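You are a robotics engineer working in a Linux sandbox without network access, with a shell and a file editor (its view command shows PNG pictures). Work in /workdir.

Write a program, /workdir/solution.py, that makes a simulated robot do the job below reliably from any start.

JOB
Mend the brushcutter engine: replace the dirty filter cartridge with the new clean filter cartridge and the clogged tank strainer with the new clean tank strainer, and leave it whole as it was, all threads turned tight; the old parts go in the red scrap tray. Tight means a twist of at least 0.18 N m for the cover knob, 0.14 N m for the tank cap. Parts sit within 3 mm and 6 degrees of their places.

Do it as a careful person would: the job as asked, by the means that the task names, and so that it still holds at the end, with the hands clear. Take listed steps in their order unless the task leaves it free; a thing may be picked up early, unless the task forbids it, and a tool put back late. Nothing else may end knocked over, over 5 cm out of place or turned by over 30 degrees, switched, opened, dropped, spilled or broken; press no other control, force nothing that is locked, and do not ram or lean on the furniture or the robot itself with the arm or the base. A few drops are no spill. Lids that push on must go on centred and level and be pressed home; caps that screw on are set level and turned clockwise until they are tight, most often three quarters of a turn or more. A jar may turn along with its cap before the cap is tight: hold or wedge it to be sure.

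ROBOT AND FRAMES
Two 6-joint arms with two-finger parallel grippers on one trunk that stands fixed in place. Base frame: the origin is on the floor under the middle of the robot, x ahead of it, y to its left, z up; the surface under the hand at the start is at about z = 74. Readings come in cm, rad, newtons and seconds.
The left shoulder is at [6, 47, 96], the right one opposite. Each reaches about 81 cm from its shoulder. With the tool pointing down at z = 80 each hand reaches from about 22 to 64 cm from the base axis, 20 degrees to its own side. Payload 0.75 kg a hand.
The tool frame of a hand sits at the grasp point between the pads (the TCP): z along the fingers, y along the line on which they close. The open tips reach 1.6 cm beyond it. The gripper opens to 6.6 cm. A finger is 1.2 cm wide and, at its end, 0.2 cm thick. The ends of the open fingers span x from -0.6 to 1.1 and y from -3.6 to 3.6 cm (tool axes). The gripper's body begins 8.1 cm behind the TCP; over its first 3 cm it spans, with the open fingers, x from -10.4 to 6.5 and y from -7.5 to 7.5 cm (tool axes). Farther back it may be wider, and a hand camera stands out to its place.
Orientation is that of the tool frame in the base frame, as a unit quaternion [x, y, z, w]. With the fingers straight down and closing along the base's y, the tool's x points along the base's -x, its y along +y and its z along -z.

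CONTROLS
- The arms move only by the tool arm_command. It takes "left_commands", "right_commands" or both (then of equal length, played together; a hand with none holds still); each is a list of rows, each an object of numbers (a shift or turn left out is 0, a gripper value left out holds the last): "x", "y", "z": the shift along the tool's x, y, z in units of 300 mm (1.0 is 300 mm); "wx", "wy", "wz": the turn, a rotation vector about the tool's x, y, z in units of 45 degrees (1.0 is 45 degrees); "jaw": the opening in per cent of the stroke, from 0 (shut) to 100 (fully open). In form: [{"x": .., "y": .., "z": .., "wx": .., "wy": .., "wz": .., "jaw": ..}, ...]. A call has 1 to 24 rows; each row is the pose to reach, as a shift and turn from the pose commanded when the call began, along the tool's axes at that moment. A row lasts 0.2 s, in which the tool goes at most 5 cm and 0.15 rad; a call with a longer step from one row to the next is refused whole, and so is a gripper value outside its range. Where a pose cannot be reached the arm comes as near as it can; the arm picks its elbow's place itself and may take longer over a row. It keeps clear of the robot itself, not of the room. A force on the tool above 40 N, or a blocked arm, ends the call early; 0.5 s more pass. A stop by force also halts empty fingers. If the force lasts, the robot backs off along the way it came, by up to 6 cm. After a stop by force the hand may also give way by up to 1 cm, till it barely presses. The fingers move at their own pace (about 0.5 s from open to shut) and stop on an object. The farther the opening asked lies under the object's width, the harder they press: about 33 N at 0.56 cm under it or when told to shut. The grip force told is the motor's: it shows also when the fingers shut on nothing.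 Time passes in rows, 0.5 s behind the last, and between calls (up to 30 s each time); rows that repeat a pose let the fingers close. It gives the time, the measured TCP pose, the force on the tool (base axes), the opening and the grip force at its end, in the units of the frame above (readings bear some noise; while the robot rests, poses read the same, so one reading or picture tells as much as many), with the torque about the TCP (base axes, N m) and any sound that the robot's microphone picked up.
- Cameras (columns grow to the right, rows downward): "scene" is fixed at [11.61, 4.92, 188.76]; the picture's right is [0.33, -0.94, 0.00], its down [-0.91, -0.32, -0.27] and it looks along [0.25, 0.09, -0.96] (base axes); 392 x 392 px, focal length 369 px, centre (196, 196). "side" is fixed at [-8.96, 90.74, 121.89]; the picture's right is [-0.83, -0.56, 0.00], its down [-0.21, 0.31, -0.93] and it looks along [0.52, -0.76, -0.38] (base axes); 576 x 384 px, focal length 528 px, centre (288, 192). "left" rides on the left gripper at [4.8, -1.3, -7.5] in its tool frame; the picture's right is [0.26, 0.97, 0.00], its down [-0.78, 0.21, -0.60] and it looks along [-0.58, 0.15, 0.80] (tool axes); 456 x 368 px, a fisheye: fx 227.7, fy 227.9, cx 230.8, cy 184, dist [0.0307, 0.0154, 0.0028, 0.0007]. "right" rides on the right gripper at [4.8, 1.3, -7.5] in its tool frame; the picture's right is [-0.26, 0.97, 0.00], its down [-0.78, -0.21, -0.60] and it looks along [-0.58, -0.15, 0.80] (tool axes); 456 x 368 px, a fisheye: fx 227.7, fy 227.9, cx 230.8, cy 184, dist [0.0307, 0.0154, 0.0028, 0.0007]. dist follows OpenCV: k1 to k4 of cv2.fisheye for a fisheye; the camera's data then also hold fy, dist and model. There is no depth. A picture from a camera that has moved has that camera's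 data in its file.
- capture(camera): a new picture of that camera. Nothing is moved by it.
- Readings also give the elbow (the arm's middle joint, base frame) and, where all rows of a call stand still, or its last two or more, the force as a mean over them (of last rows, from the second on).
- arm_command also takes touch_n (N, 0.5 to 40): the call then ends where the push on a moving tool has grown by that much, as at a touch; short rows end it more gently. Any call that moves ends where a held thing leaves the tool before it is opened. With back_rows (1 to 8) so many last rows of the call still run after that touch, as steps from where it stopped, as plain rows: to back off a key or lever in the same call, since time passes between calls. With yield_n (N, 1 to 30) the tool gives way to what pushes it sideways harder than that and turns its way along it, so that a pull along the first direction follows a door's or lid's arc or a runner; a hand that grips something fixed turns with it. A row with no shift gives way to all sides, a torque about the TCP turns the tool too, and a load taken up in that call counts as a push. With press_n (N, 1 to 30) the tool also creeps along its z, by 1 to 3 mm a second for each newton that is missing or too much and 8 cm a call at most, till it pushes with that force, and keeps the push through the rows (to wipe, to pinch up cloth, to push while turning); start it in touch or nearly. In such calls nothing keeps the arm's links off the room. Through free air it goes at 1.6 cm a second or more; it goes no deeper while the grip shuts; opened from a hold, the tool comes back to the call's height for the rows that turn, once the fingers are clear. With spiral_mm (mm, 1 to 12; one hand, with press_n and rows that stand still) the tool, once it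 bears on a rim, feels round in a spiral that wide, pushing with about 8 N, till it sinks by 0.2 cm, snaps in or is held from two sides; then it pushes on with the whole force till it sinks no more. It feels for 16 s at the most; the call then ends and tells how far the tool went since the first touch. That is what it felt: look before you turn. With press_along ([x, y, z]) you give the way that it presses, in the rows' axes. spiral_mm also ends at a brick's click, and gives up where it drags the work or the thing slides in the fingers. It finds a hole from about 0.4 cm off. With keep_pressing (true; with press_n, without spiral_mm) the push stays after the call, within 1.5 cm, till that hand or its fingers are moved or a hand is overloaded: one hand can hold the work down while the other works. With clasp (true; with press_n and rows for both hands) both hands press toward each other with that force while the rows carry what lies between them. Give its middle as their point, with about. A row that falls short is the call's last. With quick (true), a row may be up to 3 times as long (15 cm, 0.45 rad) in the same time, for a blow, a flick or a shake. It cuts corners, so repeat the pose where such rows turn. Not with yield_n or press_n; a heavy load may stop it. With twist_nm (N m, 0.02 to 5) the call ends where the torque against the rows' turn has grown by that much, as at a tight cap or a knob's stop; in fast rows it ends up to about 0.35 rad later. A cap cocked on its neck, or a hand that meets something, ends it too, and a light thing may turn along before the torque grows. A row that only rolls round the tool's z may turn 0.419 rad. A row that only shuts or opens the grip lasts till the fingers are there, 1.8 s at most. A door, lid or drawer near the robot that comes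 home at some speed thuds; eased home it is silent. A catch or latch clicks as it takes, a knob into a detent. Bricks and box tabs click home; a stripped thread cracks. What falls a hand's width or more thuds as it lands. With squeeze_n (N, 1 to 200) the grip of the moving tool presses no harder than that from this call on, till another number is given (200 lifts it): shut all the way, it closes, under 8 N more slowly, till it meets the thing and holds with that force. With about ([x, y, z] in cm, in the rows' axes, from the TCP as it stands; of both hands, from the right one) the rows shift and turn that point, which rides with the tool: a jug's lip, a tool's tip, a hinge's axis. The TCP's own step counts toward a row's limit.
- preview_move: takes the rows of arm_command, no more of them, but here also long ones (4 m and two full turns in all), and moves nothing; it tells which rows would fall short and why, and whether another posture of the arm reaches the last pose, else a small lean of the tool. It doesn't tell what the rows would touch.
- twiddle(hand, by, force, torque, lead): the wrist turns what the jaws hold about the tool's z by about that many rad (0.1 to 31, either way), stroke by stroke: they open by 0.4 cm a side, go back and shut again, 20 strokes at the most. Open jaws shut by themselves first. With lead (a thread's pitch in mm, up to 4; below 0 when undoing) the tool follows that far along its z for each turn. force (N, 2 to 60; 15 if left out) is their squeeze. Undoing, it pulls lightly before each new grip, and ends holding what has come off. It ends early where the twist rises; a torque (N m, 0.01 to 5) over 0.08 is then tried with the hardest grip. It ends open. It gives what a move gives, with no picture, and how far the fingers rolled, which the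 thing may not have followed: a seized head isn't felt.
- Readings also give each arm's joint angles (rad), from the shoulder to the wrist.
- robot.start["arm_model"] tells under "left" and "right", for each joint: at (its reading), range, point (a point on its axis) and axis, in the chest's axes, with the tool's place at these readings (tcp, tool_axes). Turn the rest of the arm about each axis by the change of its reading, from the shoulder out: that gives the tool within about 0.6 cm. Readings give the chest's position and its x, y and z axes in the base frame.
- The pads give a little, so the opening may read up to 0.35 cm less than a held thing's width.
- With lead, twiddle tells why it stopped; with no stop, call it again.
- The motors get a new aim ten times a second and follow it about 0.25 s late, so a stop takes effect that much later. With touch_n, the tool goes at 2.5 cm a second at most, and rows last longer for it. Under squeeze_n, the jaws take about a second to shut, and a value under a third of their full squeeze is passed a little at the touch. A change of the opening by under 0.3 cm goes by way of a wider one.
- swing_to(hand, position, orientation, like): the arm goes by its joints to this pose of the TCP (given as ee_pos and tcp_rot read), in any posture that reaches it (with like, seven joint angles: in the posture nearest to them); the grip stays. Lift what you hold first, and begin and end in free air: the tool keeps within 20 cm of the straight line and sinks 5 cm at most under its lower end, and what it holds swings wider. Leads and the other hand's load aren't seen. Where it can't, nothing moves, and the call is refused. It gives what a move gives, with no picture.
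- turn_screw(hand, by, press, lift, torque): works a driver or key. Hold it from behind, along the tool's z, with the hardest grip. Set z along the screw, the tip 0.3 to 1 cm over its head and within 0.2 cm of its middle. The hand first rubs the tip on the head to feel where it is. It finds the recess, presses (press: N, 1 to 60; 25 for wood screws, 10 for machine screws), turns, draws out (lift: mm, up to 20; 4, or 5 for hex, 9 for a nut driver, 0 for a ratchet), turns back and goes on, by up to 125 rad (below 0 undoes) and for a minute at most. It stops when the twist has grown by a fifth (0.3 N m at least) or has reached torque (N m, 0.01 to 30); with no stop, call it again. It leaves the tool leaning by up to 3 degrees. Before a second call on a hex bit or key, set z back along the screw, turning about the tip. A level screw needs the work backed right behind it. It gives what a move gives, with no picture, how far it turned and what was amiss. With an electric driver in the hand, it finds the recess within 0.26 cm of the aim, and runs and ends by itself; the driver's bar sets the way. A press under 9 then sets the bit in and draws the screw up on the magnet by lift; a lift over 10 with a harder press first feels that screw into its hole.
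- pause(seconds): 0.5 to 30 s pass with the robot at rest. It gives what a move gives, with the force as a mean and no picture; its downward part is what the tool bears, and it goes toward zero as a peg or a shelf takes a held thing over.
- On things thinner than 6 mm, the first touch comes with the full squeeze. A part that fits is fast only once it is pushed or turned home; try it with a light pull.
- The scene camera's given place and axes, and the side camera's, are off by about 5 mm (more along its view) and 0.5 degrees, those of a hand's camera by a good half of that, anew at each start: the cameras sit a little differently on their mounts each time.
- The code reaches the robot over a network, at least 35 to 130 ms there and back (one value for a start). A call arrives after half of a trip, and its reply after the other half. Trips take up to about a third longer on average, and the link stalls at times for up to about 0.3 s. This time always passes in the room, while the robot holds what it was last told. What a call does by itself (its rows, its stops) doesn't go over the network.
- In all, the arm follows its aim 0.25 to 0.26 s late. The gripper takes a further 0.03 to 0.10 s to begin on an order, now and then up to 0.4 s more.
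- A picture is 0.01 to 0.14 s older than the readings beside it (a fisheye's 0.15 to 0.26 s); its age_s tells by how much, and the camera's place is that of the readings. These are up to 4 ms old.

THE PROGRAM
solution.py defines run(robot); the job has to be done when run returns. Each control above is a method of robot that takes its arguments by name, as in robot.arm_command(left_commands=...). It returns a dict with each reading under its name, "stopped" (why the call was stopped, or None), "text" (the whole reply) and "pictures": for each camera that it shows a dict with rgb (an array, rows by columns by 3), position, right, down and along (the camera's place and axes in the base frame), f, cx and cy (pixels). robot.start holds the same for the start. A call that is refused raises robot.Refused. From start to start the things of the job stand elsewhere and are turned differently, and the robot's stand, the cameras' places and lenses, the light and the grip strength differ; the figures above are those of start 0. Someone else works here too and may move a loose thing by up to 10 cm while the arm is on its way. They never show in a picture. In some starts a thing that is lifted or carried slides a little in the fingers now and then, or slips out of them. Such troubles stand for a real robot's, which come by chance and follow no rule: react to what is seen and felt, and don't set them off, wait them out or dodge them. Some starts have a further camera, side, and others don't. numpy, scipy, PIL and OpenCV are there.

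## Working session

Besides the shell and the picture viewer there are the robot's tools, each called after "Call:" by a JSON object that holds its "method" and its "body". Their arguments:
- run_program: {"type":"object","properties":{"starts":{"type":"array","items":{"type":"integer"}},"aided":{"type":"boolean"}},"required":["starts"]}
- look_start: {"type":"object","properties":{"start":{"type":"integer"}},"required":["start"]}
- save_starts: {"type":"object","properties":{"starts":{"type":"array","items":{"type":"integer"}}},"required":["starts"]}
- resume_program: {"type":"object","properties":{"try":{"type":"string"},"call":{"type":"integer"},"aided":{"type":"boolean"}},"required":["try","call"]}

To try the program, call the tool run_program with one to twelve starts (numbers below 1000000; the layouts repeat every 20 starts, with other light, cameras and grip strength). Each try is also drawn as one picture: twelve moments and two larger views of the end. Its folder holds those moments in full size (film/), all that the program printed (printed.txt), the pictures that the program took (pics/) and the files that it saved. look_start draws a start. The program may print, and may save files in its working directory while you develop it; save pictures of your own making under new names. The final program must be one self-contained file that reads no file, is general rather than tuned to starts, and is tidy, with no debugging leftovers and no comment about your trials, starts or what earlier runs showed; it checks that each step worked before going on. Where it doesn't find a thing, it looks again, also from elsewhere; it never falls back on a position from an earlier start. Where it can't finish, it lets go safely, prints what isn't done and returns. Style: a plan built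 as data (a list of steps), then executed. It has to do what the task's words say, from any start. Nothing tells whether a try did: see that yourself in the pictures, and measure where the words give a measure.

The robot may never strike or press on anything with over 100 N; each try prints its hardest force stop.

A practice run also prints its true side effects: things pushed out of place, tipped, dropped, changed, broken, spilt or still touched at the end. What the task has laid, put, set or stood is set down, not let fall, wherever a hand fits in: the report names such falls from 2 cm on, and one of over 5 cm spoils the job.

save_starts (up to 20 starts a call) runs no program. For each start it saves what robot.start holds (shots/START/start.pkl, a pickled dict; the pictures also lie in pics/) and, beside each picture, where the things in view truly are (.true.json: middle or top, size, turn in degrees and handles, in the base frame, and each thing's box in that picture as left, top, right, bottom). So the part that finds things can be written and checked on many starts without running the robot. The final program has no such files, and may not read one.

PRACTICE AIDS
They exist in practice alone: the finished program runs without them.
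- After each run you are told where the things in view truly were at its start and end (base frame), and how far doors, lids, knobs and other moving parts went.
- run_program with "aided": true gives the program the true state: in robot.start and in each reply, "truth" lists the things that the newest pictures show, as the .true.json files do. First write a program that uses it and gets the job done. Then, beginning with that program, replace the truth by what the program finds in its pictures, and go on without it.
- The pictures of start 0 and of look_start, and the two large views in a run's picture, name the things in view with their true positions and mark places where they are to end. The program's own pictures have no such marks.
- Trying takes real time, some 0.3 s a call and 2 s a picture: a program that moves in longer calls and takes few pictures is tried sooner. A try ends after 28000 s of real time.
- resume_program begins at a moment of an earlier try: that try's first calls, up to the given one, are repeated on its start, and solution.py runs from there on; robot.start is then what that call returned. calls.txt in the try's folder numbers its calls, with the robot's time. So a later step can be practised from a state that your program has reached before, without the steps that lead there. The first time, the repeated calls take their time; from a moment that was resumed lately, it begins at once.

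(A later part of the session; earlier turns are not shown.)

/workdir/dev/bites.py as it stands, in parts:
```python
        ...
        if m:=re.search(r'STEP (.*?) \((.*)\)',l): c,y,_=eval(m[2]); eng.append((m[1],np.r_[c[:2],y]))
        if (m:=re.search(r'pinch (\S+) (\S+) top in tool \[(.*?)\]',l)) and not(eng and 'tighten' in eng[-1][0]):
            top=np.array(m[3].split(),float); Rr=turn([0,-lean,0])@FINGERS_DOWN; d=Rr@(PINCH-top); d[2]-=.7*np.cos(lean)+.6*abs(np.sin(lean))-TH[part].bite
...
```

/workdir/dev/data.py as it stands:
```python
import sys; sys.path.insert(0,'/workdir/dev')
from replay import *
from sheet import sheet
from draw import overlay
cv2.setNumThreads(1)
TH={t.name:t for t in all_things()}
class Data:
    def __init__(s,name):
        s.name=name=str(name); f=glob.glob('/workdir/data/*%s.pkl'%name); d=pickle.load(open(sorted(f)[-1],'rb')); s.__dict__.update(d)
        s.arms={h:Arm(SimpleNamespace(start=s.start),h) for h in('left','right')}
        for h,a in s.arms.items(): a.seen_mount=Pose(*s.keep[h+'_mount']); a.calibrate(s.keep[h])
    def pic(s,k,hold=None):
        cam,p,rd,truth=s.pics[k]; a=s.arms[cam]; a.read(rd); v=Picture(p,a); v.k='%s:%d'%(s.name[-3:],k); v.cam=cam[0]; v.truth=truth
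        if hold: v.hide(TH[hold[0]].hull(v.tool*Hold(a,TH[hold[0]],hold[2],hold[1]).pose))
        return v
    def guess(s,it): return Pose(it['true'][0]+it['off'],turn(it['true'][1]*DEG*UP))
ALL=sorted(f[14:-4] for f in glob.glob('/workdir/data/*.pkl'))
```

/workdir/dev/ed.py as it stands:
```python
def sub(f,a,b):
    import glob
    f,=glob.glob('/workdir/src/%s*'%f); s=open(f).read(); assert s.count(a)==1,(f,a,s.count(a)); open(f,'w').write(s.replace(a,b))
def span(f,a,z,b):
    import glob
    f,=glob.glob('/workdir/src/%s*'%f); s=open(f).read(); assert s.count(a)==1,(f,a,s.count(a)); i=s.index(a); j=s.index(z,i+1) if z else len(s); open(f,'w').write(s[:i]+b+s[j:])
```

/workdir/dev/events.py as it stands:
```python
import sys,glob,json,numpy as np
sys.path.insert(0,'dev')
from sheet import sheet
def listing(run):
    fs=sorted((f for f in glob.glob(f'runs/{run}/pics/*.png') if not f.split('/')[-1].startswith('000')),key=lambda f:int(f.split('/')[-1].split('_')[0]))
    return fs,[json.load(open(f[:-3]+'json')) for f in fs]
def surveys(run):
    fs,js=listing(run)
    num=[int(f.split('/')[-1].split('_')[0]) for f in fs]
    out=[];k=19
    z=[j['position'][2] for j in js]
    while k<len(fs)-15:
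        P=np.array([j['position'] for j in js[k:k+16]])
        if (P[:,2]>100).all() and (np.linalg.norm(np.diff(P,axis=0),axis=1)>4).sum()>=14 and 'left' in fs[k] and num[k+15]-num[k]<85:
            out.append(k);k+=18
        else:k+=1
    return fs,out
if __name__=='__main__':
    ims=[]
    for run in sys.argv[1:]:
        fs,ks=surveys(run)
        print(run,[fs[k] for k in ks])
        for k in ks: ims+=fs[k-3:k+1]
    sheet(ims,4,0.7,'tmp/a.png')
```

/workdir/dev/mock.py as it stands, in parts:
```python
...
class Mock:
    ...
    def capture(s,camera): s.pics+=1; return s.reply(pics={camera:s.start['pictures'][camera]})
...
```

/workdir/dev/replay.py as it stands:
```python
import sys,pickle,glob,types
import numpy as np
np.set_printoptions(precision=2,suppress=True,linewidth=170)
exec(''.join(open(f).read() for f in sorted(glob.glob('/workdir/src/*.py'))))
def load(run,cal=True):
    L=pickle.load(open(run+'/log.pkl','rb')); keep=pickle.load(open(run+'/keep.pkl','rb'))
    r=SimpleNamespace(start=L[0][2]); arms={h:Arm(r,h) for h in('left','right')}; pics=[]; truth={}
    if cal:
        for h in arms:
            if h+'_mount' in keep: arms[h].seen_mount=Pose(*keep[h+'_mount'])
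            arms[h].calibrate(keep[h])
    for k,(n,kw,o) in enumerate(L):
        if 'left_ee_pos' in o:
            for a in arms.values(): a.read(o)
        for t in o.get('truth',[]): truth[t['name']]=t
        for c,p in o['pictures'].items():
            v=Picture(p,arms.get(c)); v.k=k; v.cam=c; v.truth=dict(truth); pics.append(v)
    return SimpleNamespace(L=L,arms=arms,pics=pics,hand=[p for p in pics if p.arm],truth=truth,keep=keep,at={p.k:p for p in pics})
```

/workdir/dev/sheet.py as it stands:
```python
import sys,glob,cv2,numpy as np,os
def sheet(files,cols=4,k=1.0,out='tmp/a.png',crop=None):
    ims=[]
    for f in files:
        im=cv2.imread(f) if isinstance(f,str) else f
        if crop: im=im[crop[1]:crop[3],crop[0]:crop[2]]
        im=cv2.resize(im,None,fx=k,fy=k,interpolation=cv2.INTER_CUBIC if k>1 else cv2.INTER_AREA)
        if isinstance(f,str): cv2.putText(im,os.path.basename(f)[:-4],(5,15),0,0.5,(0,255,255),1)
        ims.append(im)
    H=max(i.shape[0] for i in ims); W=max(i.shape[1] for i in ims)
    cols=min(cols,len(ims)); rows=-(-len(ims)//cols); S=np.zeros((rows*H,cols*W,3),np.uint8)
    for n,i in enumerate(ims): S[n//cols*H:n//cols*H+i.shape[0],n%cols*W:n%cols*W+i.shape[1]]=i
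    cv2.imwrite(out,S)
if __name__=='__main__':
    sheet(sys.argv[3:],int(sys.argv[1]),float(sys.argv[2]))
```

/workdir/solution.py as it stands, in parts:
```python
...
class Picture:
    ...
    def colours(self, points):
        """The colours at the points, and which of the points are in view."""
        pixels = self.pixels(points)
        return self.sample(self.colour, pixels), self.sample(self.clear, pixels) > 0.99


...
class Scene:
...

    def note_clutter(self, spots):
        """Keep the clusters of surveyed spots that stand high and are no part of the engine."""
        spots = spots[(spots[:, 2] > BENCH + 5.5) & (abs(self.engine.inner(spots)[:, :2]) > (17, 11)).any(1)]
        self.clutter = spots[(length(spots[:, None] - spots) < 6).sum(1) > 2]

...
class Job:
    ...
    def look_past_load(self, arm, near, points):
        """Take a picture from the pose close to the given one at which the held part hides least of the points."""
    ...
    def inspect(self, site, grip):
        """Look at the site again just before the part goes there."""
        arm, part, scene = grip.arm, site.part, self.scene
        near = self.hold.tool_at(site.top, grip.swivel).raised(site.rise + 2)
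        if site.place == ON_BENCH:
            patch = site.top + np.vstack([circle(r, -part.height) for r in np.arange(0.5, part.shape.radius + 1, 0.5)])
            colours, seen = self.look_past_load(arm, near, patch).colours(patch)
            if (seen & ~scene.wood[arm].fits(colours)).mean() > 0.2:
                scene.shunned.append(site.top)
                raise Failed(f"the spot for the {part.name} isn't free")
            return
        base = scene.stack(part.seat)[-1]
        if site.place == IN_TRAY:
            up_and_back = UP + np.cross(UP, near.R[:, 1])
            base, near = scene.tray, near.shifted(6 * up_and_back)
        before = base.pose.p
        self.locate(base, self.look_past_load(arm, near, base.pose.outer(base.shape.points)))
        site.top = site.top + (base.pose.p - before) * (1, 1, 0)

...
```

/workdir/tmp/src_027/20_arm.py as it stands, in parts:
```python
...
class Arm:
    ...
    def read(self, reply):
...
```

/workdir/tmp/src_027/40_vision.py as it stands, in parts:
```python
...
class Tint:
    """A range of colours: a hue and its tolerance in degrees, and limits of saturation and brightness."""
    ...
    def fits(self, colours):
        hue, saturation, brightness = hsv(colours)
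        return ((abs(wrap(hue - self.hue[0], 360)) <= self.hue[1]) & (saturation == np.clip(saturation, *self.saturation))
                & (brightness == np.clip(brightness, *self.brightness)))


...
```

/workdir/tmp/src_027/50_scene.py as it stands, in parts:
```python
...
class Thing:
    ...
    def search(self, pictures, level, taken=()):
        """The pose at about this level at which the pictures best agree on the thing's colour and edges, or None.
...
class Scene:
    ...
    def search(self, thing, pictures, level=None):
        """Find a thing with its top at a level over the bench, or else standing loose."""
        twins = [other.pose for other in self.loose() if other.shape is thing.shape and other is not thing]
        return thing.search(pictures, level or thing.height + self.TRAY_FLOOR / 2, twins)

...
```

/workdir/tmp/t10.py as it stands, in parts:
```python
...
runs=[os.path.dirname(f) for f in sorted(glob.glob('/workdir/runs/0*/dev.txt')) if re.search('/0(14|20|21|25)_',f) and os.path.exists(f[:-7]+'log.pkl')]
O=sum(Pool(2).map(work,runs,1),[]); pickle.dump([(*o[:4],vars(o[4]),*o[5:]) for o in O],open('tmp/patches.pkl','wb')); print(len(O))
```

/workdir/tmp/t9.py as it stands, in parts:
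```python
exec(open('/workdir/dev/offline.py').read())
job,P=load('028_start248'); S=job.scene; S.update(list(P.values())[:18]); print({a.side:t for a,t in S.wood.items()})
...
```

```bash
cd /workdir && cat > tmp/t11.py <<'E'
import sys; sys.path.insert(0,'/workdir/dev')
from replay import *
O=pickle.load(open('tmp/patches.pkl','rb'))
for label,f in(('now',lambda w:w),('half sat',lambda w:replace(w,saturation=(w.saturation[0]/2,w.saturation[1])))):
    print(label)
    for name in sorted({o[0] for o in O}):
        G=[o for o in O if o[0]==name]; v=np.array([(o[6]&~f(Tint(**o[4])).fits(o[5])).mean() for o in G])
        print('  %-17s'%name,len(v),np.sort(v)[-10:] if name=='free' else np.sort(v)[:6],'over 0.2: %.2f'%(v>.2).mean(),[G[k][1:3] for k in np.argsort(-v)[:3]] if name=='free' else '')
E
python tmp/t11.py
```

```text
now
  clean cartridge   82 [0.25 0.34 0.37 0.5  0.52 0.53] over 0.2: 1.00 
  clean strainer    54 [0.44 0.44 0.44 0.44 0.44 0.44] over 0.2: 1.00 
  clogged strainer  152 [0.24 0.26 0.28 0.28 0.29 0.29] over 0.2: 1.00 
  cover knob        162 [0.38 0.39 0.39 0.39 0.39 0.4 ] over 0.2: 1.00 
  filter cover      84 [0.9  0.9  0.9  0.91 0.91 0.91] over 0.2: 1.00 
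  free              165 [0.01 0.01 0.01 0.01 0.03 0.03 0.04 0.05 0.07 0.19] over 0.2: 0.00 [('228', 341), ('217', 323), ('227', 211)]
  tank cap          152 [0.68 0.69 0.7  0.7  0.7  0.7 ] over 0.2: 1.00 
half sat
  clean cartridge   82 [0.25 0.34 0.37 0.5  0.52 0.53] over 0.2: 1.00 
  clean strainer    54 [0.37 0.38 0.39 0.4  0.4  0.41] over 0.2: 1.00 
  clogged strainer  152 [0.24 0.26 0.28 0.28 0.29 0.29] over 0.2: 1.00 
  cover knob        162 [0.38 0.38 0.38 0.38 0.38 0.39] over 0.2: 1.00 
  filter cover      84 [0.9  0.9  0.9  0.91 0.91 0.91] over 0.2: 1.00 
  free              165 [0. 0. 0. 0. 0. 0. 0. 0. 0. 0.] over 0.2: 0.00 [('224', 263), ('171', 222), ('171', 627)]
  tank cap          152 [0.68 0.68 0.69 0.69 0.69 0.69] over 0.2: 1.00 
```

```bash
cd /workdir && python - <<'E'
import sys; sys.path.insert(0,'dev')
from ed import *
sub('50','''    def note_clutter(self''','''    def shows_free(self, picture, points):
        """Whether the picture shows hardly anything but the bench at the points; at a slant, its sheen makes it paler."""
        wood, (colours, seen) = self.wood[picture.arm], picture.colours(points)
        pale = replace(wood, saturation=(wood.saturation[0] / 2, wood.saturation[1]))
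        return (seen & ~pale.fits(colours)).mean() < 0.2

    def note_clutter(self''')
sub('70','''            colours, seen = self.look_past_load(arm, near, patch).colours(patch)
            if (seen & ~scene.wood[arm].fits(colours)).mean() > 0.2:
''','''            if not scene.shows_free(self.look_past_load(arm, near, patch), patch):
''')
E
OMP_NUM_THREADS=1 python dev/mock.py 0 8 | cut -c1-150; cat src/*.py > solution.py && rm -rf tmp/src_029 && cp -r src tmp/src_029 && md5sum solution.py && awk '{ if (length>132) print FILENAME": "FNR": "length }' solution.py
```

```text
== 0 front 21 t=1120 calls 669 pics 108 minq4 0.27 stretch 58.4 dq 0.36 near 34 side 0.23 cpu 36
1120 Done: both parts are renewed and the engine is closed.
== 8 front 29 t=1331 calls 807 pics 135 minq4 0.26 stretch 58.0 dq 0.57 near 44 side 0.20 cpu 30
1331 Done: both parts are renewed and the engine is closed.
6ec7a4b4ea2fd9a3bca91622027b7417  solution.py
```

Call:
{"method": "run_program", "body": {"starts": [280,281,283,284,285,288,289,291,293,294,296,297], "aided": false}}

```text
start 280: the program ran to its end; ended at 1669 s after 956 calls; force stops 0; side effects: none; picture: runs/030_start280/film.png
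truly, at the start (base frame, cm): brushcutter engine middle [37.3, 7.6, 83.1], turned -86.0 degrees; clean filter cartridge middle [50.4, 30.7, 75.7], turned -38.0 degrees; clean tank strainer middle [25.0, 42.4, 76.1], turned 33.0 degrees; filter cover middle [38.1, -2.4, 86.5], turned -86.0 degrees; cover knob middle [38.1, -2.4, 90.5], turned -86.0 degrees; tank cap middle [35.0, 18.0, 84.1], turned -86.0 degrees; engine scrap top [44.4, -21.7, 74.4], turned -117.0 degrees; red scrap tray middle [44.4, -21.7, 75.5], turned -117.0 degrees; service parts tray middle [37.5, 34.0, 74.6], turned -90.0 degrees
truly, at the end (base frame, cm): brushcutter engine middle [37.2, 7.2, 83.1], turned -86.0 degrees; clean tank strainer middle [34.9, 17.6, 82.9], turned -9.0 degrees; filter cover middle [37.9, -2.7, 86.5], turned -90.0 degrees; cover knob middle [37.8, -2.8, 90.5], turned -51.0 degrees; tank cap middle [35.0, 17.6, 84.1], turned -121.0 degrees; dirty filter cartridge middle [45.5, -25.4, 76.1], turned -164.0 degrees; clogged tank strainer middle [43.2, -17.9, 76.5], turned -132.0 degrees; engine scrap top [44.4, -21.7, 74.4], turned -117.0 degrees; service parts tray middle [37.5, 34.0, 74.6], turned -90.0 degrees; red scrap tray middle [44.4, -21.7, 75.5], turned -117.0 degrees
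fit tank cap: the tank cap isn't where it was expected
Done: both parts are renewed and the engine is closed.

start 281: the program ran to its end; ended at 1759 s after 1031 calls; force stops 0; side effects: none; picture: runs/030_start281/film.png
truly, at the start (base frame, cm): brushcutter engine middle [43.4, 7.5, 83.1], turned -104.0 degrees; clean filter cartridge middle [30.7, 30.4, 75.7], turned 107.0 degrees; clean tank strainer middle [47.4, 35.8, 76.5], turned 97.0 degrees; filter cover middle [40.9, -2.2, 86.5], turned -104.0 degrees; cover knob middle [40.9, -2.2, 90.5], turned -104.0 degrees; tank cap middle [44.5, 18.0, 84.1], turned -104.0 degrees; engine scrap top [49.2, -24.8, 74.4], turned -84.0 degrees; service parts tray middle [42.5, 34.0, 74.6], turned -90.0 degrees; red scrap tray middle [49.2, -24.8, 75.5], turned -84.0 degrees
truly, at the end (base frame, cm): brushcutter engine middle [43.3, 7.3, 83.1], turned -104.0 degrees; clean filter cartridge middle [40.9, -2.5, 85.8], turned 152.0 degrees; clean tank strainer middle [44.5, 17.9, 82.9], turned 45.0 degrees; filter cover middle [41.0, -2.3, 86.5], turned -90.0 degrees; cover knob middle [40.9, -2.4, 90.5], turned -99.0 degrees; tank cap middle [44.4, 17.9, 84.1], turned -126.0 degrees; dirty filter cartridge middle [46.2, -22.3, 76.1], turned -156.0 degrees; clogged tank strainer middle [52.6, -27.3, 76.5], turned -81.0 degrees; engine scrap top [49.2, -24.8, 74.4], turned -84.0 degrees; service parts tray middle [42.5, 34.0, 74.6], turned -90.0 degrees; red scrap tray middle [49.2, -24.8, 75.5], turned -84.0 degrees
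take off filter cover: stopped in row 14 (right hand): the held thing left the tool; the commanded pose is now the measured one
take off filter cover: stopped in row 11 (right hand): the held thing left the tool; the commanded pose is now the measured one
Done: both parts are renewed and the engine is closed.

start 283: the program ran to its end; ended at 1427 s after 801 calls; force stops 0; side effects: none; picture: runs/030_start283/film.png
truly, at the start (base frame, cm): brushcutter engine middle [38.9, 8.6, 83.1], turned -92.0 degrees; clean filter cartridge middle [29.4, 29.9, 75.7], turned 89.0 degrees; clean tank strainer middle [58.1, 42.2, 76.1], turned 165.0 degrees; filter cover middle [38.6, -1.3, 86.5], turned -92.0 degrees; cover knob middle [38.6, -1.3, 90.5], turned -92.0 degrees; tank cap middle [37.8, 19.2, 84.1], turned -92.0 degrees; engine scrap top [50.7, -22.4, 74.4], turned -122.0 degrees; red scrap tray middle [50.7, -22.4, 75.5], turned -122.0 degrees; service parts tray middle [42.5, 34.0, 74.6], turned -90.0 degrees
truly, at the end (base frame, cm): brushcutter engine middle [38.9, 8.6, 83.1], turned -92.0 degrees; clean filter cartridge middle [38.7, -1.5, 85.8], turned 169.0 degrees; clean tank strainer middle [37.8, 19.1, 82.9], turned 109.0 degrees; filter cover middle [38.7, -1.4, 86.5], turned -93.0 degrees; cover knob middle [38.6, -1.4, 90.5], turned -127.0 degrees; tank cap middle [37.8, 19.1, 84.1], turned -114.0 degrees; dirty filter cartridge middle [52.4, -25.9, 76.1], turned -141.0 degrees; clogged tank strainer middle [49.9, -18.5, 76.5], turned 1.0 degrees; engine scrap top [50.7, -22.4, 74.4], turned -122.0 degrees; service parts tray middle [42.5, 34.0, 74.6], turned -90.0 degrees
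Done: both parts are renewed and the engine is closed.

start 284: the program ran to its end; ended at 1939 s after 1009 calls; force stops 0; side effects: none; picture: runs/030_start284/film.png
truly, at the start (base frame, cm): brushcutter engine middle [47.0, 11.1, 83.1], turned -101.0 degrees; clean filter cartridge middle [29.9, 33.3, 75.7], turned 11.0 degrees; clean tank strainer middle [30.9, 42.5, 76.1], turned -117.0 degrees; filter cover middle [45.1, 1.2, 86.5], turned -101.0 degrees; cover knob middle [45.1, 1.2, 90.5], turned -101.0 degrees; tank cap middle [47.5, 21.7, 84.1], turned -101.0 degrees; engine scrap top [47.6, -20.6, 74.4], turned -84.0 degrees; service parts tray middle [45.0, 40.7, 74.6], turned -83.0 degrees
truly, at the end (base frame, cm): brushcutter engine middle [46.4, 11.1, 83.1], turned -103.0 degrees; clean filter cartridge middle [44.1, 1.4, 85.8], turned -1.0 degrees; clean tank strainer middle [47.4, 21.6, 82.9], turned -179.0 degrees; filter cover middle [44.0, 1.4, 86.5], turned -107.0 degrees; cover knob middle [44.1, 1.4, 90.5], turned -139.0 degrees; tank cap middle [47.3, 21.7, 84.1], turned -143.0 degrees; dirty filter cartridge middle [50.4, -17.4, 76.1], turned -149.0 degrees; clogged tank strainer middle [45.0, -24.0, 76.5], turned -140.0 degrees; engine scrap top [47.7, -20.6, 74.4], turned -84.0 degrees; service parts tray middle [45.0, 40.7, 74.6], turned -83.0 degrees
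Done: both parts are renewed and the engine is closed.

start 285: the program ran to its end; ended at 2331 s after 1183 calls; force stops 0; side effects: none; picture: runs/030_start285/film.png
truly, at the start (base frame, cm): brushcutter engine middle [43.7, 11.5, 83.1], turned -81.0 degrees; clean filter cartridge middle [36.4, 35.6, 75.7], turned 155.0 degrees; clean tank strainer middle [42.0, 43.8, 76.5], turned -8.0 degrees; filter cover middle [45.3, 1.6, 86.5], turned -81.0 degrees; cover knob middle [45.3, 1.6, 90.5], turned -81.0 degrees; tank cap middle [40.5, 21.6, 84.1], turned -81.0 degrees; engine scrap top [43.6, -19.2, 74.4], turned -115.0 degrees
truly, at the end (base frame, cm): brushcutter engine middle [42.9, 11.4, 83.1], turned -84.0 degrees; clean filter cartridge middle [44.1, 1.5, 85.8], turned -157.0 degrees; clean tank strainer middle [40.3, 21.6, 82.9], turned -59.0 degrees; filter cover middle [44.0, 1.5, 86.5], turned -73.0 degrees; cover knob middle [44.0, 1.4, 90.5], turned -53.0 degrees; tank cap middle [40.3, 21.7, 84.1], turned -178.0 degrees; dirty filter cartridge middle [45.2, -22.7, 76.1], turned -102.0 degrees; clogged tank strainer middle [42.5, -15.4, 76.5], turned -137.0 degrees; engine scrap top [43.6, -19.2, 74.4], turned -115.0 degrees; service parts tray middle [48.1, 39.3, 74.6], turned -98.0 degrees
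fit filter cover: the filter cover isn't where it was expected
Done: both parts are renewed and the engine is closed.

start 288: the program ran to its end; ended at 2002 s after 1105 calls; force stops 0; side effects: none; picture: runs/030_start288/film.png
truly, at the start (base frame, cm): brushcutter engine middle [46.7, 11.8, 83.1], turned -60.0 degrees; clean filter cartridge middle [42.8, 34.9, 76.1], turned 143.0 degrees; clean tank strainer middle [58.6, 43.4, 76.1], turned -42.0 degrees; filter cover middle [51.6, 3.1, 86.5], turned -60.0 degrees; cover knob middle [51.6, 3.1, 90.5], turned -60.0 degrees; tank cap middle [40.2, 20.2, 84.1], turned -60.0 degrees; engine scrap top [56.6, -19.1, 74.4], turned -84.0 degrees; service parts tray middle [45.3, 39.0, 74.6], turned -91.0 degrees
truly, at the end (base frame, cm): brushcutter engine middle [46.3, 11.6, 83.1], turned -62.0 degrees; clean filter cartridge middle [50.9, 2.8, 85.8], turned 173.0 degrees; clean tank strainer middle [40.1, 20.1, 82.9], turned -7.0 degrees; filter cover middle [50.9, 2.8, 86.5], turned -66.0 degrees; cover knob middle [50.9, 2.8, 90.5], turned -95.0 degrees; tank cap middle [40.0, 20.2, 84.1], turned -84.0 degrees; dirty filter cartridge middle [59.3, -15.9, 76.1], turned -79.0 degrees; clogged tank strainer middle [54.5, -22.2, 76.5], turned -53.0 degrees; engine scrap top [56.6, -19.1, 74.4], turned -84.0 degrees; service parts tray middle [45.3, 39.0, 74.6], turned -91.0 degrees
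fit filter cover: the filter cover doesn't go down
Done: both parts are renewed and the engine is closed.

start 289: the program ran to its end; ended at 1763 s after 1058 calls; force stops 0; side effects: none; picture: runs/030_start289/film.png
truly, at the start (base frame, cm): brushcutter engine middle [48.1, 6.3, 83.1], turned -82.0 degrees; clean filter cartridge middle [41.5, 42.5, 76.1], turned 87.0 degrees; clean tank strainer middle [32.0, 23.3, 76.1], turned -174.0 degrees; filter cover middle [49.6, -3.6, 86.5], turned -82.0 degrees; cover knob middle [49.6, -3.6, 90.5], turned -82.0 degrees; tank cap middle [45.1, 16.5, 84.1], turned -82.0 degrees; engine scrap top [39.3, -22.8, 74.4], turned -112.0 degrees; red scrap tray middle [39.3, -22.8, 75.5], turned -112.0 degrees; service parts tray middle [37.6, 38.0, 74.6], turned -77.0 degrees
truly, at the end (base frame, cm): brushcutter engine middle [48.0, 6.1, 83.1], turned -82.0 degrees; clean filter cartridge middle [49.4, -3.7, 85.8], turned 54.0 degrees; clean tank strainer middle [45.2, 16.2, 82.9], turned 180.0 degrees; filter cover middle [49.4, -3.8, 86.5], turned -80.0 degrees; cover knob middle [49.4, -3.8, 90.5], turned -111.0 degrees; tank cap middle [45.1, 16.3, 84.1], turned -105.0 degrees; dirty filter cartridge middle [43.1, -21.3, 76.1], turned -93.0 degrees; clogged tank strainer middle [35.7, -24.3, 76.5], turned -20.0 degrees; engine scrap top [39.3, -22.8, 74.4], turned -112.0 degrees; service parts tray middle [37.6, 38.0, 74.6], turned -77.0 degrees; red scrap tray middle [39.3, -22.8, 75.5], turned -112.0 degrees
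fit cover knob: the fingers missed the cover knob
Done: both parts are renewed and the engine is closed.

start 291: the program ran to its end; ended at 1797 s after 946 calls; force stops 0; side effects: none; picture: runs/030_start291/film.png
truly, at the start (base frame, cm): brushcutter engine middle [44.1, 6.1, 83.1], turned -103.0 degrees; clean filter cartridge middle [41.6, 38.7, 76.1], turned 174.0 degrees; clean tank strainer middle [33.5, 42.9, 76.1], turned -162.0 degrees; filter cover middle [41.8, -3.6, 86.5], turned -103.0 degrees; cover knob middle [41.8, -3.6, 90.5], turned -103.0 degrees; tank cap middle [45.0, 16.7, 84.1], turned -103.0 degrees; engine scrap top [48.2, -23.9, 74.4], turned -70.0 degrees; service parts tray middle [41.2, 34.8, 74.6], turned -84.0 degrees; red scrap tray middle [48.2, -23.9, 75.5], turned -70.0 degrees; engine service leaflet middle [72.4, 34.0, 87.3], turned -78.0 degrees
truly, at the end (base frame, cm): brushcutter engine middle [44.1, 5.9, 83.1], turned -103.0 degrees; clean filter cartridge middle [41.9, -3.8, 85.8], turned -158.0 degrees; clean tank strainer middle [45.1, 16.5, 82.9], turned 138.0 degrees; filter cover middle [41.9, -3.9, 86.5], turned -107.0 degrees; cover knob middle [41.9, -3.9, 90.5], turned -46.0 degrees; tank cap middle [45.0, 16.5, 84.1], turned -132.0 degrees; dirty filter cartridge middle [44.6, -22.2, 76.1], turned -151.0 degrees; clogged tank strainer middle [52.1, -25.3, 76.5], turned -77.0 degrees; engine scrap top [48.2, -23.9, 74.4], turned -70.0 degrees; service parts tray middle [41.2, 34.8, 74.6], turned -84.0 degrees; red scrap tray middle [48.2, -23.9, 75.5], turned -70.0 degrees
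Done: both parts are renewed and the engine is closed.

start 293: the program ran to its end; ended at 2005 s after 1073 calls; force stops 0; side effects: none; picture: runs/030_start293/film.png
truly, at the start (base frame, cm): brushcutter engine middle [47.0, 6.1, 83.1], turned -101.0 degrees; clean filter cartridge middle [54.1, 28.4, 75.7], turned 169.0 degrees; clean tank strainer middle [29.4, 31.5, 76.1], turned 92.0 degrees; filter cover middle [45.1, -3.7, 86.5], turned -101.0 degrees; cover knob middle [45.1, -3.7, 90.5], turned -101.0 degrees; tank cap middle [47.5, 16.7, 84.1], turned -101.0 degrees; engine scrap top [43.2, -23.5, 74.4], turned -84.0 degrees; service parts tray middle [42.5, 34.0, 74.6], turned -90.0 degrees; red scrap tray middle [43.2, -23.5, 75.5], turned -84.0 degrees; engine service leaflet middle [72.0, 34.8, 87.3], turned -97.0 degrees
truly, at the end (base frame, cm): brushcutter engine middle [47.0, 5.9, 83.1], turned -101.0 degrees; clean filter cartridge middle [45.2, -4.0, 85.8], turned -177.0 degrees; clean tank strainer middle [47.5, 16.5, 82.9], turned 59.0 degrees; filter cover middle [45.2, -3.9, 86.5], turned -106.0 degrees; cover knob middle [45.2, -3.9, 90.5], turned -39.0 degrees; tank cap middle [47.5, 16.5, 84.1], turned -135.0 degrees; dirty filter cartridge middle [40.0, -21.1, 76.1], turned -142.0 degrees; clogged tank strainer middle [46.2, -26.1, 76.5], turned 165.0 degrees; engine scrap top [43.2, -23.5, 74.4], turned -84.0 degrees; service parts tray middle [42.5, 34.0, 74.6], turned -90.0 degrees; red scrap tray middle [43.2, -23.5, 75.5], turned -84.0 degrees
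take off cover knob: the fingers missed the cover knob
fit clean cartridge: the clean cartridge isn't where it was expected
Done: both parts are renewed and the engine is closed.

start 294: the program ran to its end; ended at 1626 s after 948 calls; force stops 0; side effects: none; picture: runs/030_start294/film.png
truly, at the start (base frame, cm): brushcutter engine middle [44.1, 7.2, 83.1], turned -68.0 degrees; clean filter cartridge middle [55.9, 31.8, 75.7], turned -54.0 degrees; clean tank strainer middle [35.1, 39.8, 76.5], turned -114.0 degrees; filter cover middle [47.8, -2.1, 86.5], turned -68.0 degrees; cover knob middle [47.8, -2.1, 90.5], turned -68.0 degrees; tank cap middle [38.8, 16.4, 84.1], turned -68.0 degrees; engine scrap top [44.1, -23.5, 74.4], turned -82.0 degrees; service parts tray middle [41.1, 35.2, 74.6], turned -83.0 degrees; engine service leaflet middle [73.1, 33.6, 87.3], turned -94.0 degrees
truly, at the end (base frame, cm): brushcutter engine middle [43.9, 6.6, 83.1], turned -70.0 degrees; clean filter cartridge middle [47.4, -2.6, 85.8], turned -5.0 degrees; clean tank strainer middle [38.9, 15.9, 82.9], turned -144.0 degrees; filter cover middle [47.4, -2.7, 86.5], turned -66.0 degrees; cover knob middle [47.4, -2.8, 90.5], turned -96.0 degrees; tank cap middle [38.9, 16.0, 84.1], turned -105.0 degrees; dirty filter cartridge middle [41.3, -21.0, 76.1], turned -100.0 degrees; clogged tank strainer middle [47.4, -26.0, 76.5], turned -83.0 degrees; engine scrap top [44.1, -23.5, 74.4], turned -82.0 degrees; service parts tray middle [41.1, 35.2, 74.6], turned -83.0 degrees; red scrap tray middle [44.1, -23.5, 75.5], turned -82.0 degrees
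Done: both parts are renewed and the engine is closed.

start 296: the program ran to its end; ended at 1333 s after 753 calls; force stops 0; side effects: none; picture: runs/030_start296/film.png
truly, at the start (base frame, cm): brushcutter engine middle [39.6, 7.5, 83.1], turned -97.0 degrees; clean filter cartridge middle [30.1, 42.1, 75.7], turned -89.0 degrees; clean tank strainer middle [45.0, 43.7, 76.1], turned 47.0 degrees; filter cover middle [38.5, -2.5, 86.5], turned -97.0 degrees; cover knob middle [38.5, -2.5, 90.5], turned -97.0 degrees; tank cap middle [39.4, 18.1, 84.1], turned -97.0 degrees; engine scrap top [48.6, -25.2, 74.4], turned -56.0 degrees; service parts tray middle [42.5, 34.0, 74.6], turned -90.0 degrees; red scrap tray middle [48.6, -25.2, 75.5], turned -56.0 degrees; engine service leaflet middle [67.9, 35.8, 87.3], turned -75.0 degrees
truly, at the end (base frame, cm): brushcutter engine middle [39.6, 7.4, 83.1], turned -97.0 degrees; clean filter cartridge middle [38.4, -2.6, 85.8], turned -54.0 degrees; clean tank strainer middle [39.4, 18.0, 82.9], turned 11.0 degrees; filter cover middle [38.4, -2.5, 86.5], turned -98.0 degrees; cover knob middle [38.4, -2.5, 90.5], turned 130.0 degrees; tank cap middle [39.3, 18.0, 84.1], turned -122.0 degrees; dirty filter cartridge middle [45.2, -24.4, 76.1], turned -151.0 degrees; clogged tank strainer middle [52.7, -26.0, 76.5], turned -85.0 degrees; engine scrap top [48.6, -25.2, 74.4], turned -56.0 degrees; service parts tray middle [42.5, 34.0, 74.6], turned -90.0 degrees; red scrap tray middle [48.6, -25.2, 75.5], turned -56.0 degrees
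Done: both parts are renewed and the engine is closed.

start 297: the program ran to its end; ended at 1771 s after 975 calls; force stops 0; side effects: none; picture: runs/030_start297/film.png
truly, at the start (base frame, cm): brushcutter engine middle [50.7, 11.0, 83.1], turned -99.0 degrees; clean filter cartridge middle [46.6, 37.7, 76.1], turned 111.0 degrees; clean tank strainer middle [40.8, 46.3, 76.5], turned 137.0 degrees; filter cover middle [49.2, 1.1, 86.5], turned -99.0 degrees; cover knob middle [49.2, 1.1, 90.5], turned -99.0 degrees; tank cap middle [50.9, 21.6, 84.1], turned -99.0 degrees; engine scrap top [52.7, -17.7, 74.4], turned -76.0 degrees; red scrap tray middle [52.7, -17.7, 75.5], turned -76.0 degrees
truly, at the end (base frame, cm): brushcutter engine middle [49.0, 11.1, 83.1], turned -106.0 degrees; clean filter cartridge middle [46.4, 1.4, 85.8], turned 83.0 degrees; clean tank strainer middle [50.4, 21.5, 82.9], turned 68.0 degrees; filter cover middle [46.4, 1.5, 86.5], turned -108.0 degrees; cover knob middle [46.3, 1.4, 90.5], turned -121.0 degrees; tank cap middle [50.4, 21.6, 84.1], turned -143.0 degrees; dirty filter cartridge middle [55.2, -14.0, 76.1], turned -147.0 degrees; clogged tank strainer middle [50.8, -21.1, 76.5], turned -125.0 degrees; engine scrap top [52.7, -17.7, 74.4], turned -76.0 degrees; service parts tray middle [45.2, 42.0, 74.6], turned -79.0 degrees
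Done: both parts are renewed and the engine is closed.
```

```bash
cd /workdir && python dev/events.py 030_start281 030_start289 030_start293 && cp tmp/a.png tmp/b.png && python dev/events.py 030_start280 030_start285; cat runs/030_start281/printed.txt
```

```text
030_start281 ['runs/030_start281/pics/279_left.png', 'runs/030_start281/pics/403_left.png']
030_start289 ['runs/030_start289/pics/555_left.png']
030_start293 ['runs/030_start293/pics/106_left.png', 'runs/030_start293/pics/478_left.png']
030_start280 ['runs/030_start280/pics/852_left.png']
030_start285 ['runs/030_start285/pics/568_left.png']
take off filter cover: stopped in row 14 (right hand): the held thing left the tool; the commanded pose is now the measured one
take off filter cover: stopped in row 11 (right hand): the held thing left the tool; the commanded pose is now the measured one
Done: both parts are renewed and the engine is closed.
```

View /workdir/tmp/b.png

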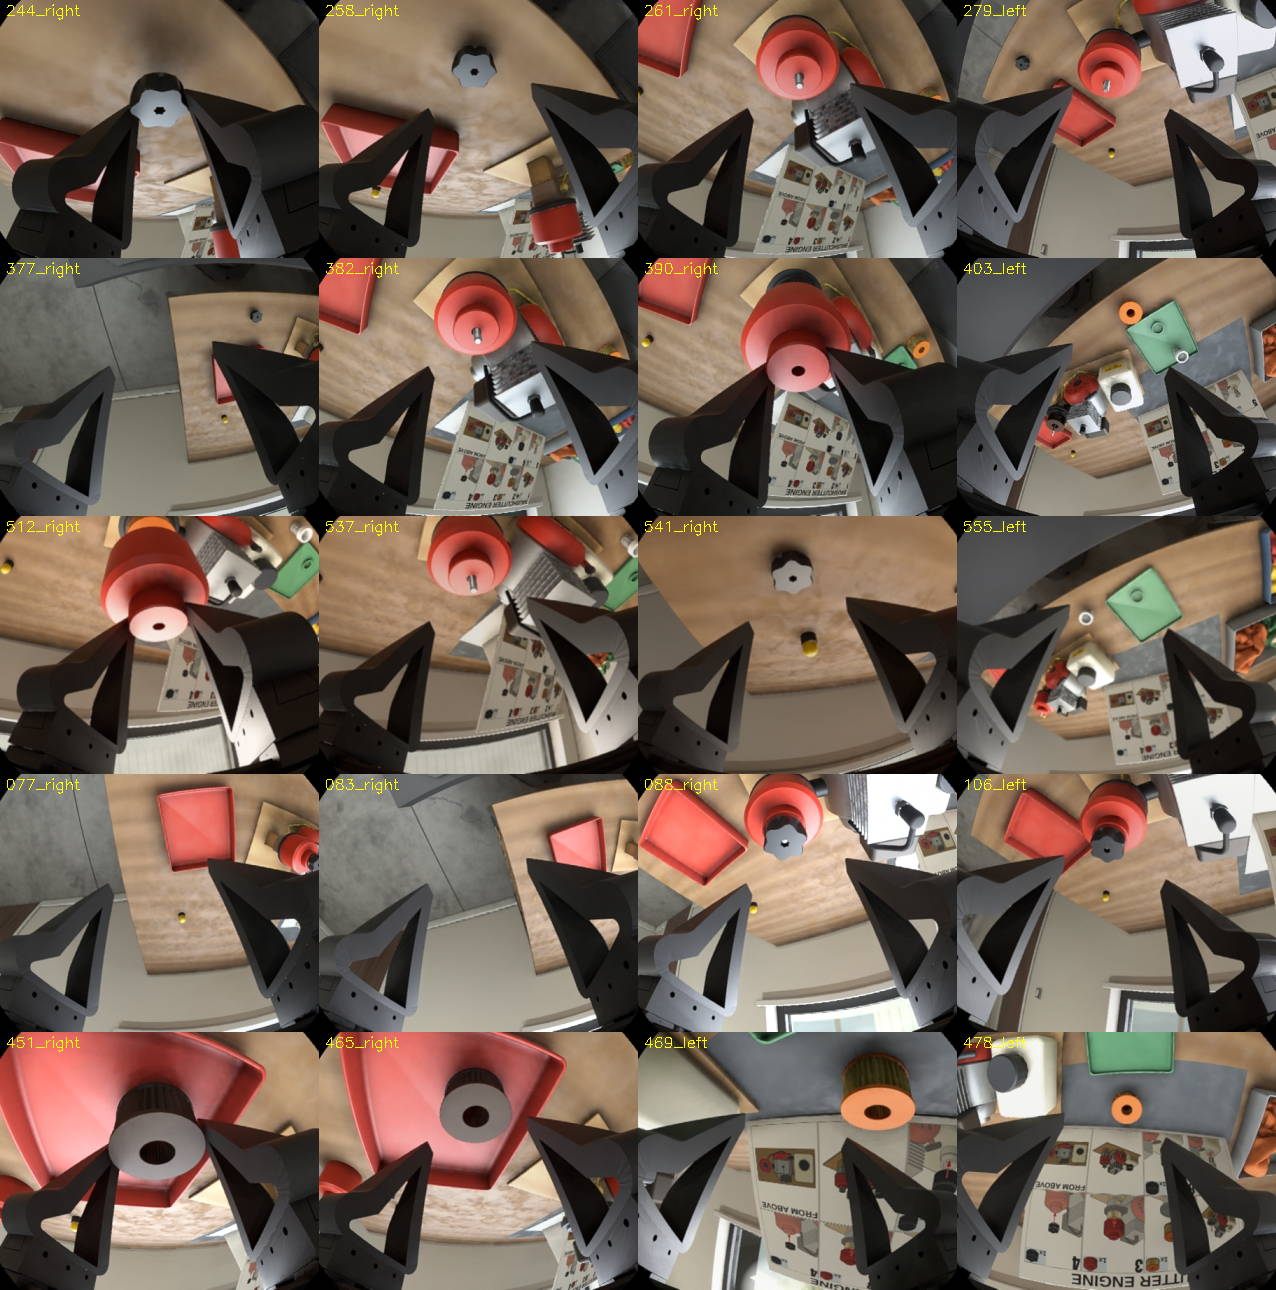

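Call:
{"method": "save_starts", "body": {"starts": [281,289,293,280]}}

```text
shots/281: start.pkl, pics/000_scene.true.json, pics/000_right.true.json, pics/000_left.true.json, pics/000_side.true.json
shots/289: start.pkl, pics/000_scene.true.json, pics/000_right.true.json, pics/000_left.true.json, pics/000_side.true.json
shots/293: start.pkl, pics/000_scene.true.json, pics/000_right.true.json, pics/000_left.true.json, pics/000_side.true.json
shots/280: start.pkl, pics/000_scene.true.json, pics/000_right.true.json, pics/000_left.true.json, pics/000_side.true.json
```

```bash
cd /workdir && python - <<'E'
import sys,re; sys.path.insert(0,'dev')
from events import *
n=lambda f:int(f.split('/')[-1].split('_')[0])
ims=[]
for r,k in(('030_start293',88),('030_start289',541),('030_start281',390)):
    fs,js=listing(r); C=[l.split() for l in open(f'runs/{r}/calls.txt')]; caps=[i for i,c in enumerate(C) if c[3]=='capture']
    i=[n(f) for f in fs].index(k); print(r,*['%s:%s:%s'%(c[0],c[1],c[3][0]) for c in C[caps[i]:caps[i+1]+1]])
    ims+= fs[i+19:i+23] if '289' in r else fs[i+11:i+15] if '281' in r else []
    if '289' in r: print(js[i]['position'],js[i+22]['position'])
sheet(ims,4,.7)
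W=[]
for f in glob.glob('runs/02[015]_*/dev.txt'):
    on=False
    for l in open(f):
        if 'STEP' in l: on='knob' in l
        if on and (m:=re.search(r'  pinch (\S+)',l)): W.append(float(m[1]))
print(len(W),np.percentile(W,[0,.2,1,5,50,95,99,100]))
E
cp solution.py tmp/final_030.py
cat > solution.py <<'E'
def run(robot):
    print({k: v for k, v in robot.start.items() if k.startswith("right") or k in ("t", "stopped")})
    robot.capture(camera="right")
    open("/workdir/tmp/final_030.py")
    raise SystemError("probe only")
E
```

```text
030_start293 73:124.2:c 74:128.4:a 75:131.9:a 76:135.6:a 77:137.4:a 78:138.2:a 79:139.0:a 80:140.4:a 81:141.2:a 82:145.2:a 83:148.8:a 84:152.3:a 85:155.7:a 86:156.9:p 87:157.0:c
030_start289 491:806.1:c 492:808.1:a 493:809.3:a 494:810.5:a 495:813.0:a 496:813.8:a 497:814.6:a 498:816.0:a 499:816.8:a 500:820.4:a 501:823.6:a 502:825.2:a 503:826.4:p 504:826.5:c
[50.07, -31.5, 85.05] [56.36, -25.2, 83.94]
030_start281 346:644.4:c 347:647.3:a 348:648.1:a 349:648.9:a 350:649.6:a 351:650.8:a 352:651.6:a 353:654.2:a 354:656.4:a 355:657.5:p 356:658.7:p 357:659.9:p 358:659.9:c
1423 [3.02 3.03 3.04 3.06 3.2  3.3  3.32 3.36]
```

View /workdir/tmp/a.png

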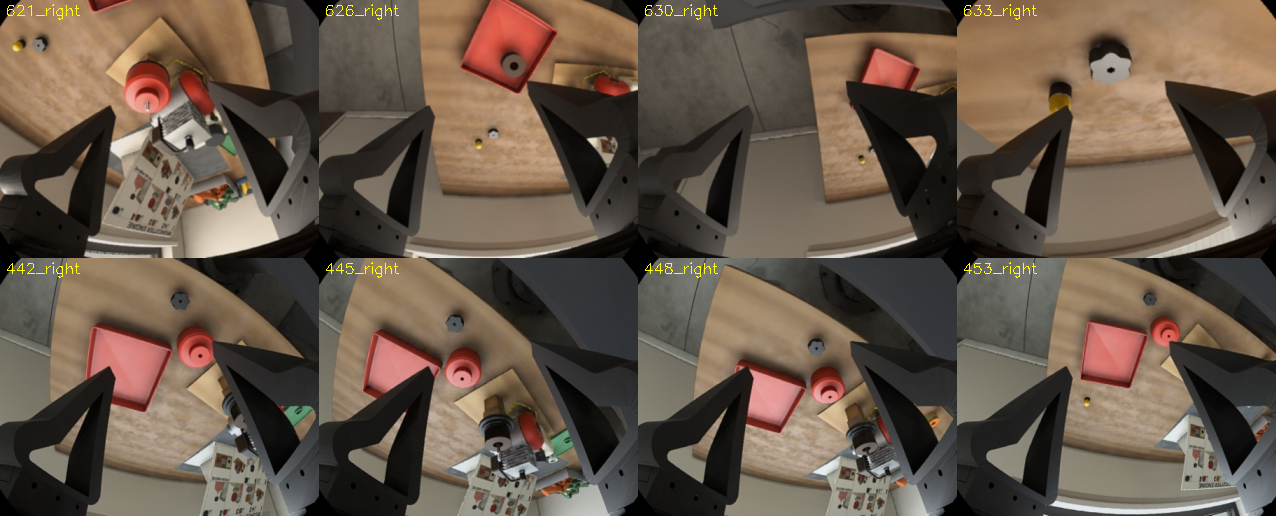

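Call:
{"method": "resume_program", "body": {"try": "030_start293", "call": 77, "aided": true}}

```text
start 293: the program crashed; ended at 138 s after 1 calls; force stops 0; side effects: engine cover is still touched; picture: runs/032_start293/film.png
truly, at the start (base frame, cm): brushcutter engine middle [47.0, 6.1, 83.1], turned -101.0 degrees; clean filter cartridge middle [54.1, 28.4, 75.7], turned 169.0 degrees; clean tank strainer middle [29.4, 31.5, 76.1], turned 92.0 degrees; filter cover middle [45.1, -3.7, 86.5], turned -101.0 degrees; cover knob middle [45.1, -3.7, 90.5], turned -101.0 degrees; tank cap middle [47.5, 16.7, 84.1], turned -101.0 degrees; engine scrap top [43.2, -23.5, 74.4], turned -84.0 degrees; service parts tray middle [42.5, 34.0, 74.6], turned -90.0 degrees; red scrap tray middle [43.2, -23.5, 75.5], turned -84.0 degrees; engine service leaflet middle [72.0, 34.8, 87.3], turned -97.0 degrees
truly, at the end (base frame, cm): brushcutter engine middle [47.0, 6.1, 83.1], turned -101.0 degrees; clean filter cartridge middle [54.1, 28.4, 75.7], turned 169.0 degrees; clean tank strainer middle [29.4, 31.5, 76.1], turned 92.0 degrees; filter cover middle [45.1, -3.7, 86.5], turned -101.0 degrees; cover knob middle [45.1, -3.7, 90.5], turned -101.0 degrees; tank cap middle [47.5, 16.7, 84.1], turned -101.0 degrees; engine scrap top [43.2, -23.5, 74.4], turned -84.0 degrees; red scrap tray middle [43.2, -23.5, 75.5], turned -84.0 degrees; fuel primer middle [68.5, -27.8, 75.5], turned -8.0 degrees; service parts tray middle [42.5, 34.0, 74.6], turned -90.0 degrees
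{'stopped': None, 't': 137.4, 'right_ee_pos': [45.09, -3.46, 91.26], 'right_tcp_rot': [0.087, 0.98, -0.021, 0.177], 'right_contact_force': [2.1, 3.5, 2.5], 'right_mean force': [-0.64, -0.67, 1.2], 'right_torque': [-0.13, 0.06, -0.04], 'right_grip_width': 3.51, 'right_finger_force': 23.0, 'right_joint angles': [0.949, 0.789, 0.0, 0.881, -0.335, 1.335, 1.182], 'right_elbow': [20.8, -26.21, 112.67], "right joints allow a turn about the tool's z of": [1.745, -4.189]}
Traceback (most recent call last):
  File "solution.py", line 5, in run
    raise SystemError("probe only")
SystemError: probe only
```

```bash
cd /workdir && cp tmp/final_030.py solution.py && md5sum solution.py && ls runs/032_start293/pics && python dev/sheet.py 2 1.5 $(ls runs/032_start293/pics/*right.png | tail -1); cat dev/openings.py | head -30
```

```text
6ec7a4b4ea2fd9a3bca91622027b7417  solution.py
096_right.json
096_right.png
"""Opening minus width at each look with a held part."""
import sys; sys.path.insert(0,'/workdir/dev')
from data import *
O={}
for n in ALL:
    d=Data(n)
    for it in d.items:
        if it['kind']=='hold':
            cam,p,rd,truth=d.pics[it['k']]
            O.setdefault(it['name'],[]).append((rd[cam+'_grip_width']-TH[it['name']].width,n))
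for k,v in O.items():
    a=np.array([x[0] for x in v]); print(k,len(a),np.percentile(a,[0,2,50,98,100]),[(round(x,2),n) for x,n in v if abs(x)>.22])
```

View /workdir/tmp/a.png

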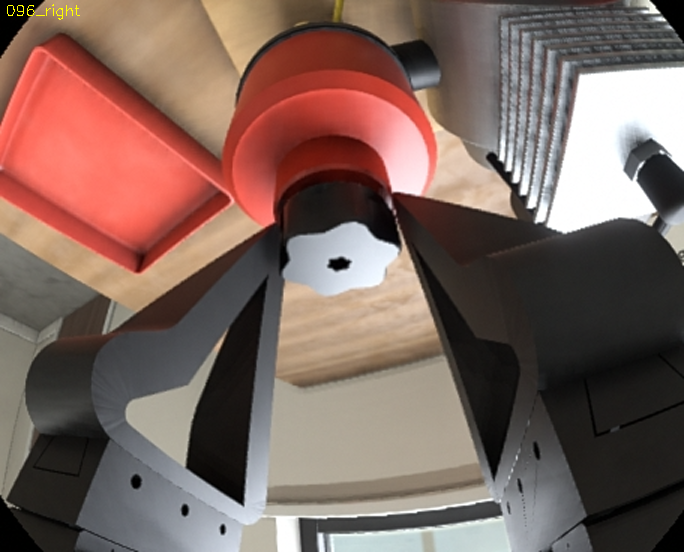

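```bash
cd /workdir && md5sum solution.py tmp/final_030.py && wc solution.py && python -c "import ast;ast.parse(open('solution.py').read());print('ok')" && grep -nE "open\(|imwrite|np\.load|pickle|truth|\.save\(" solution.py; ls runs | tail -5
```

```text
6ec7a4b4ea2fd9a3bca91622027b7417  solution.py
6ec7a4b4ea2fd9a3bca91622027b7417  tmp/final_030.py
 1533  8862 75008 solution.py
ok
030_start293
030_start294
030_start296
030_start297
032_start293
```

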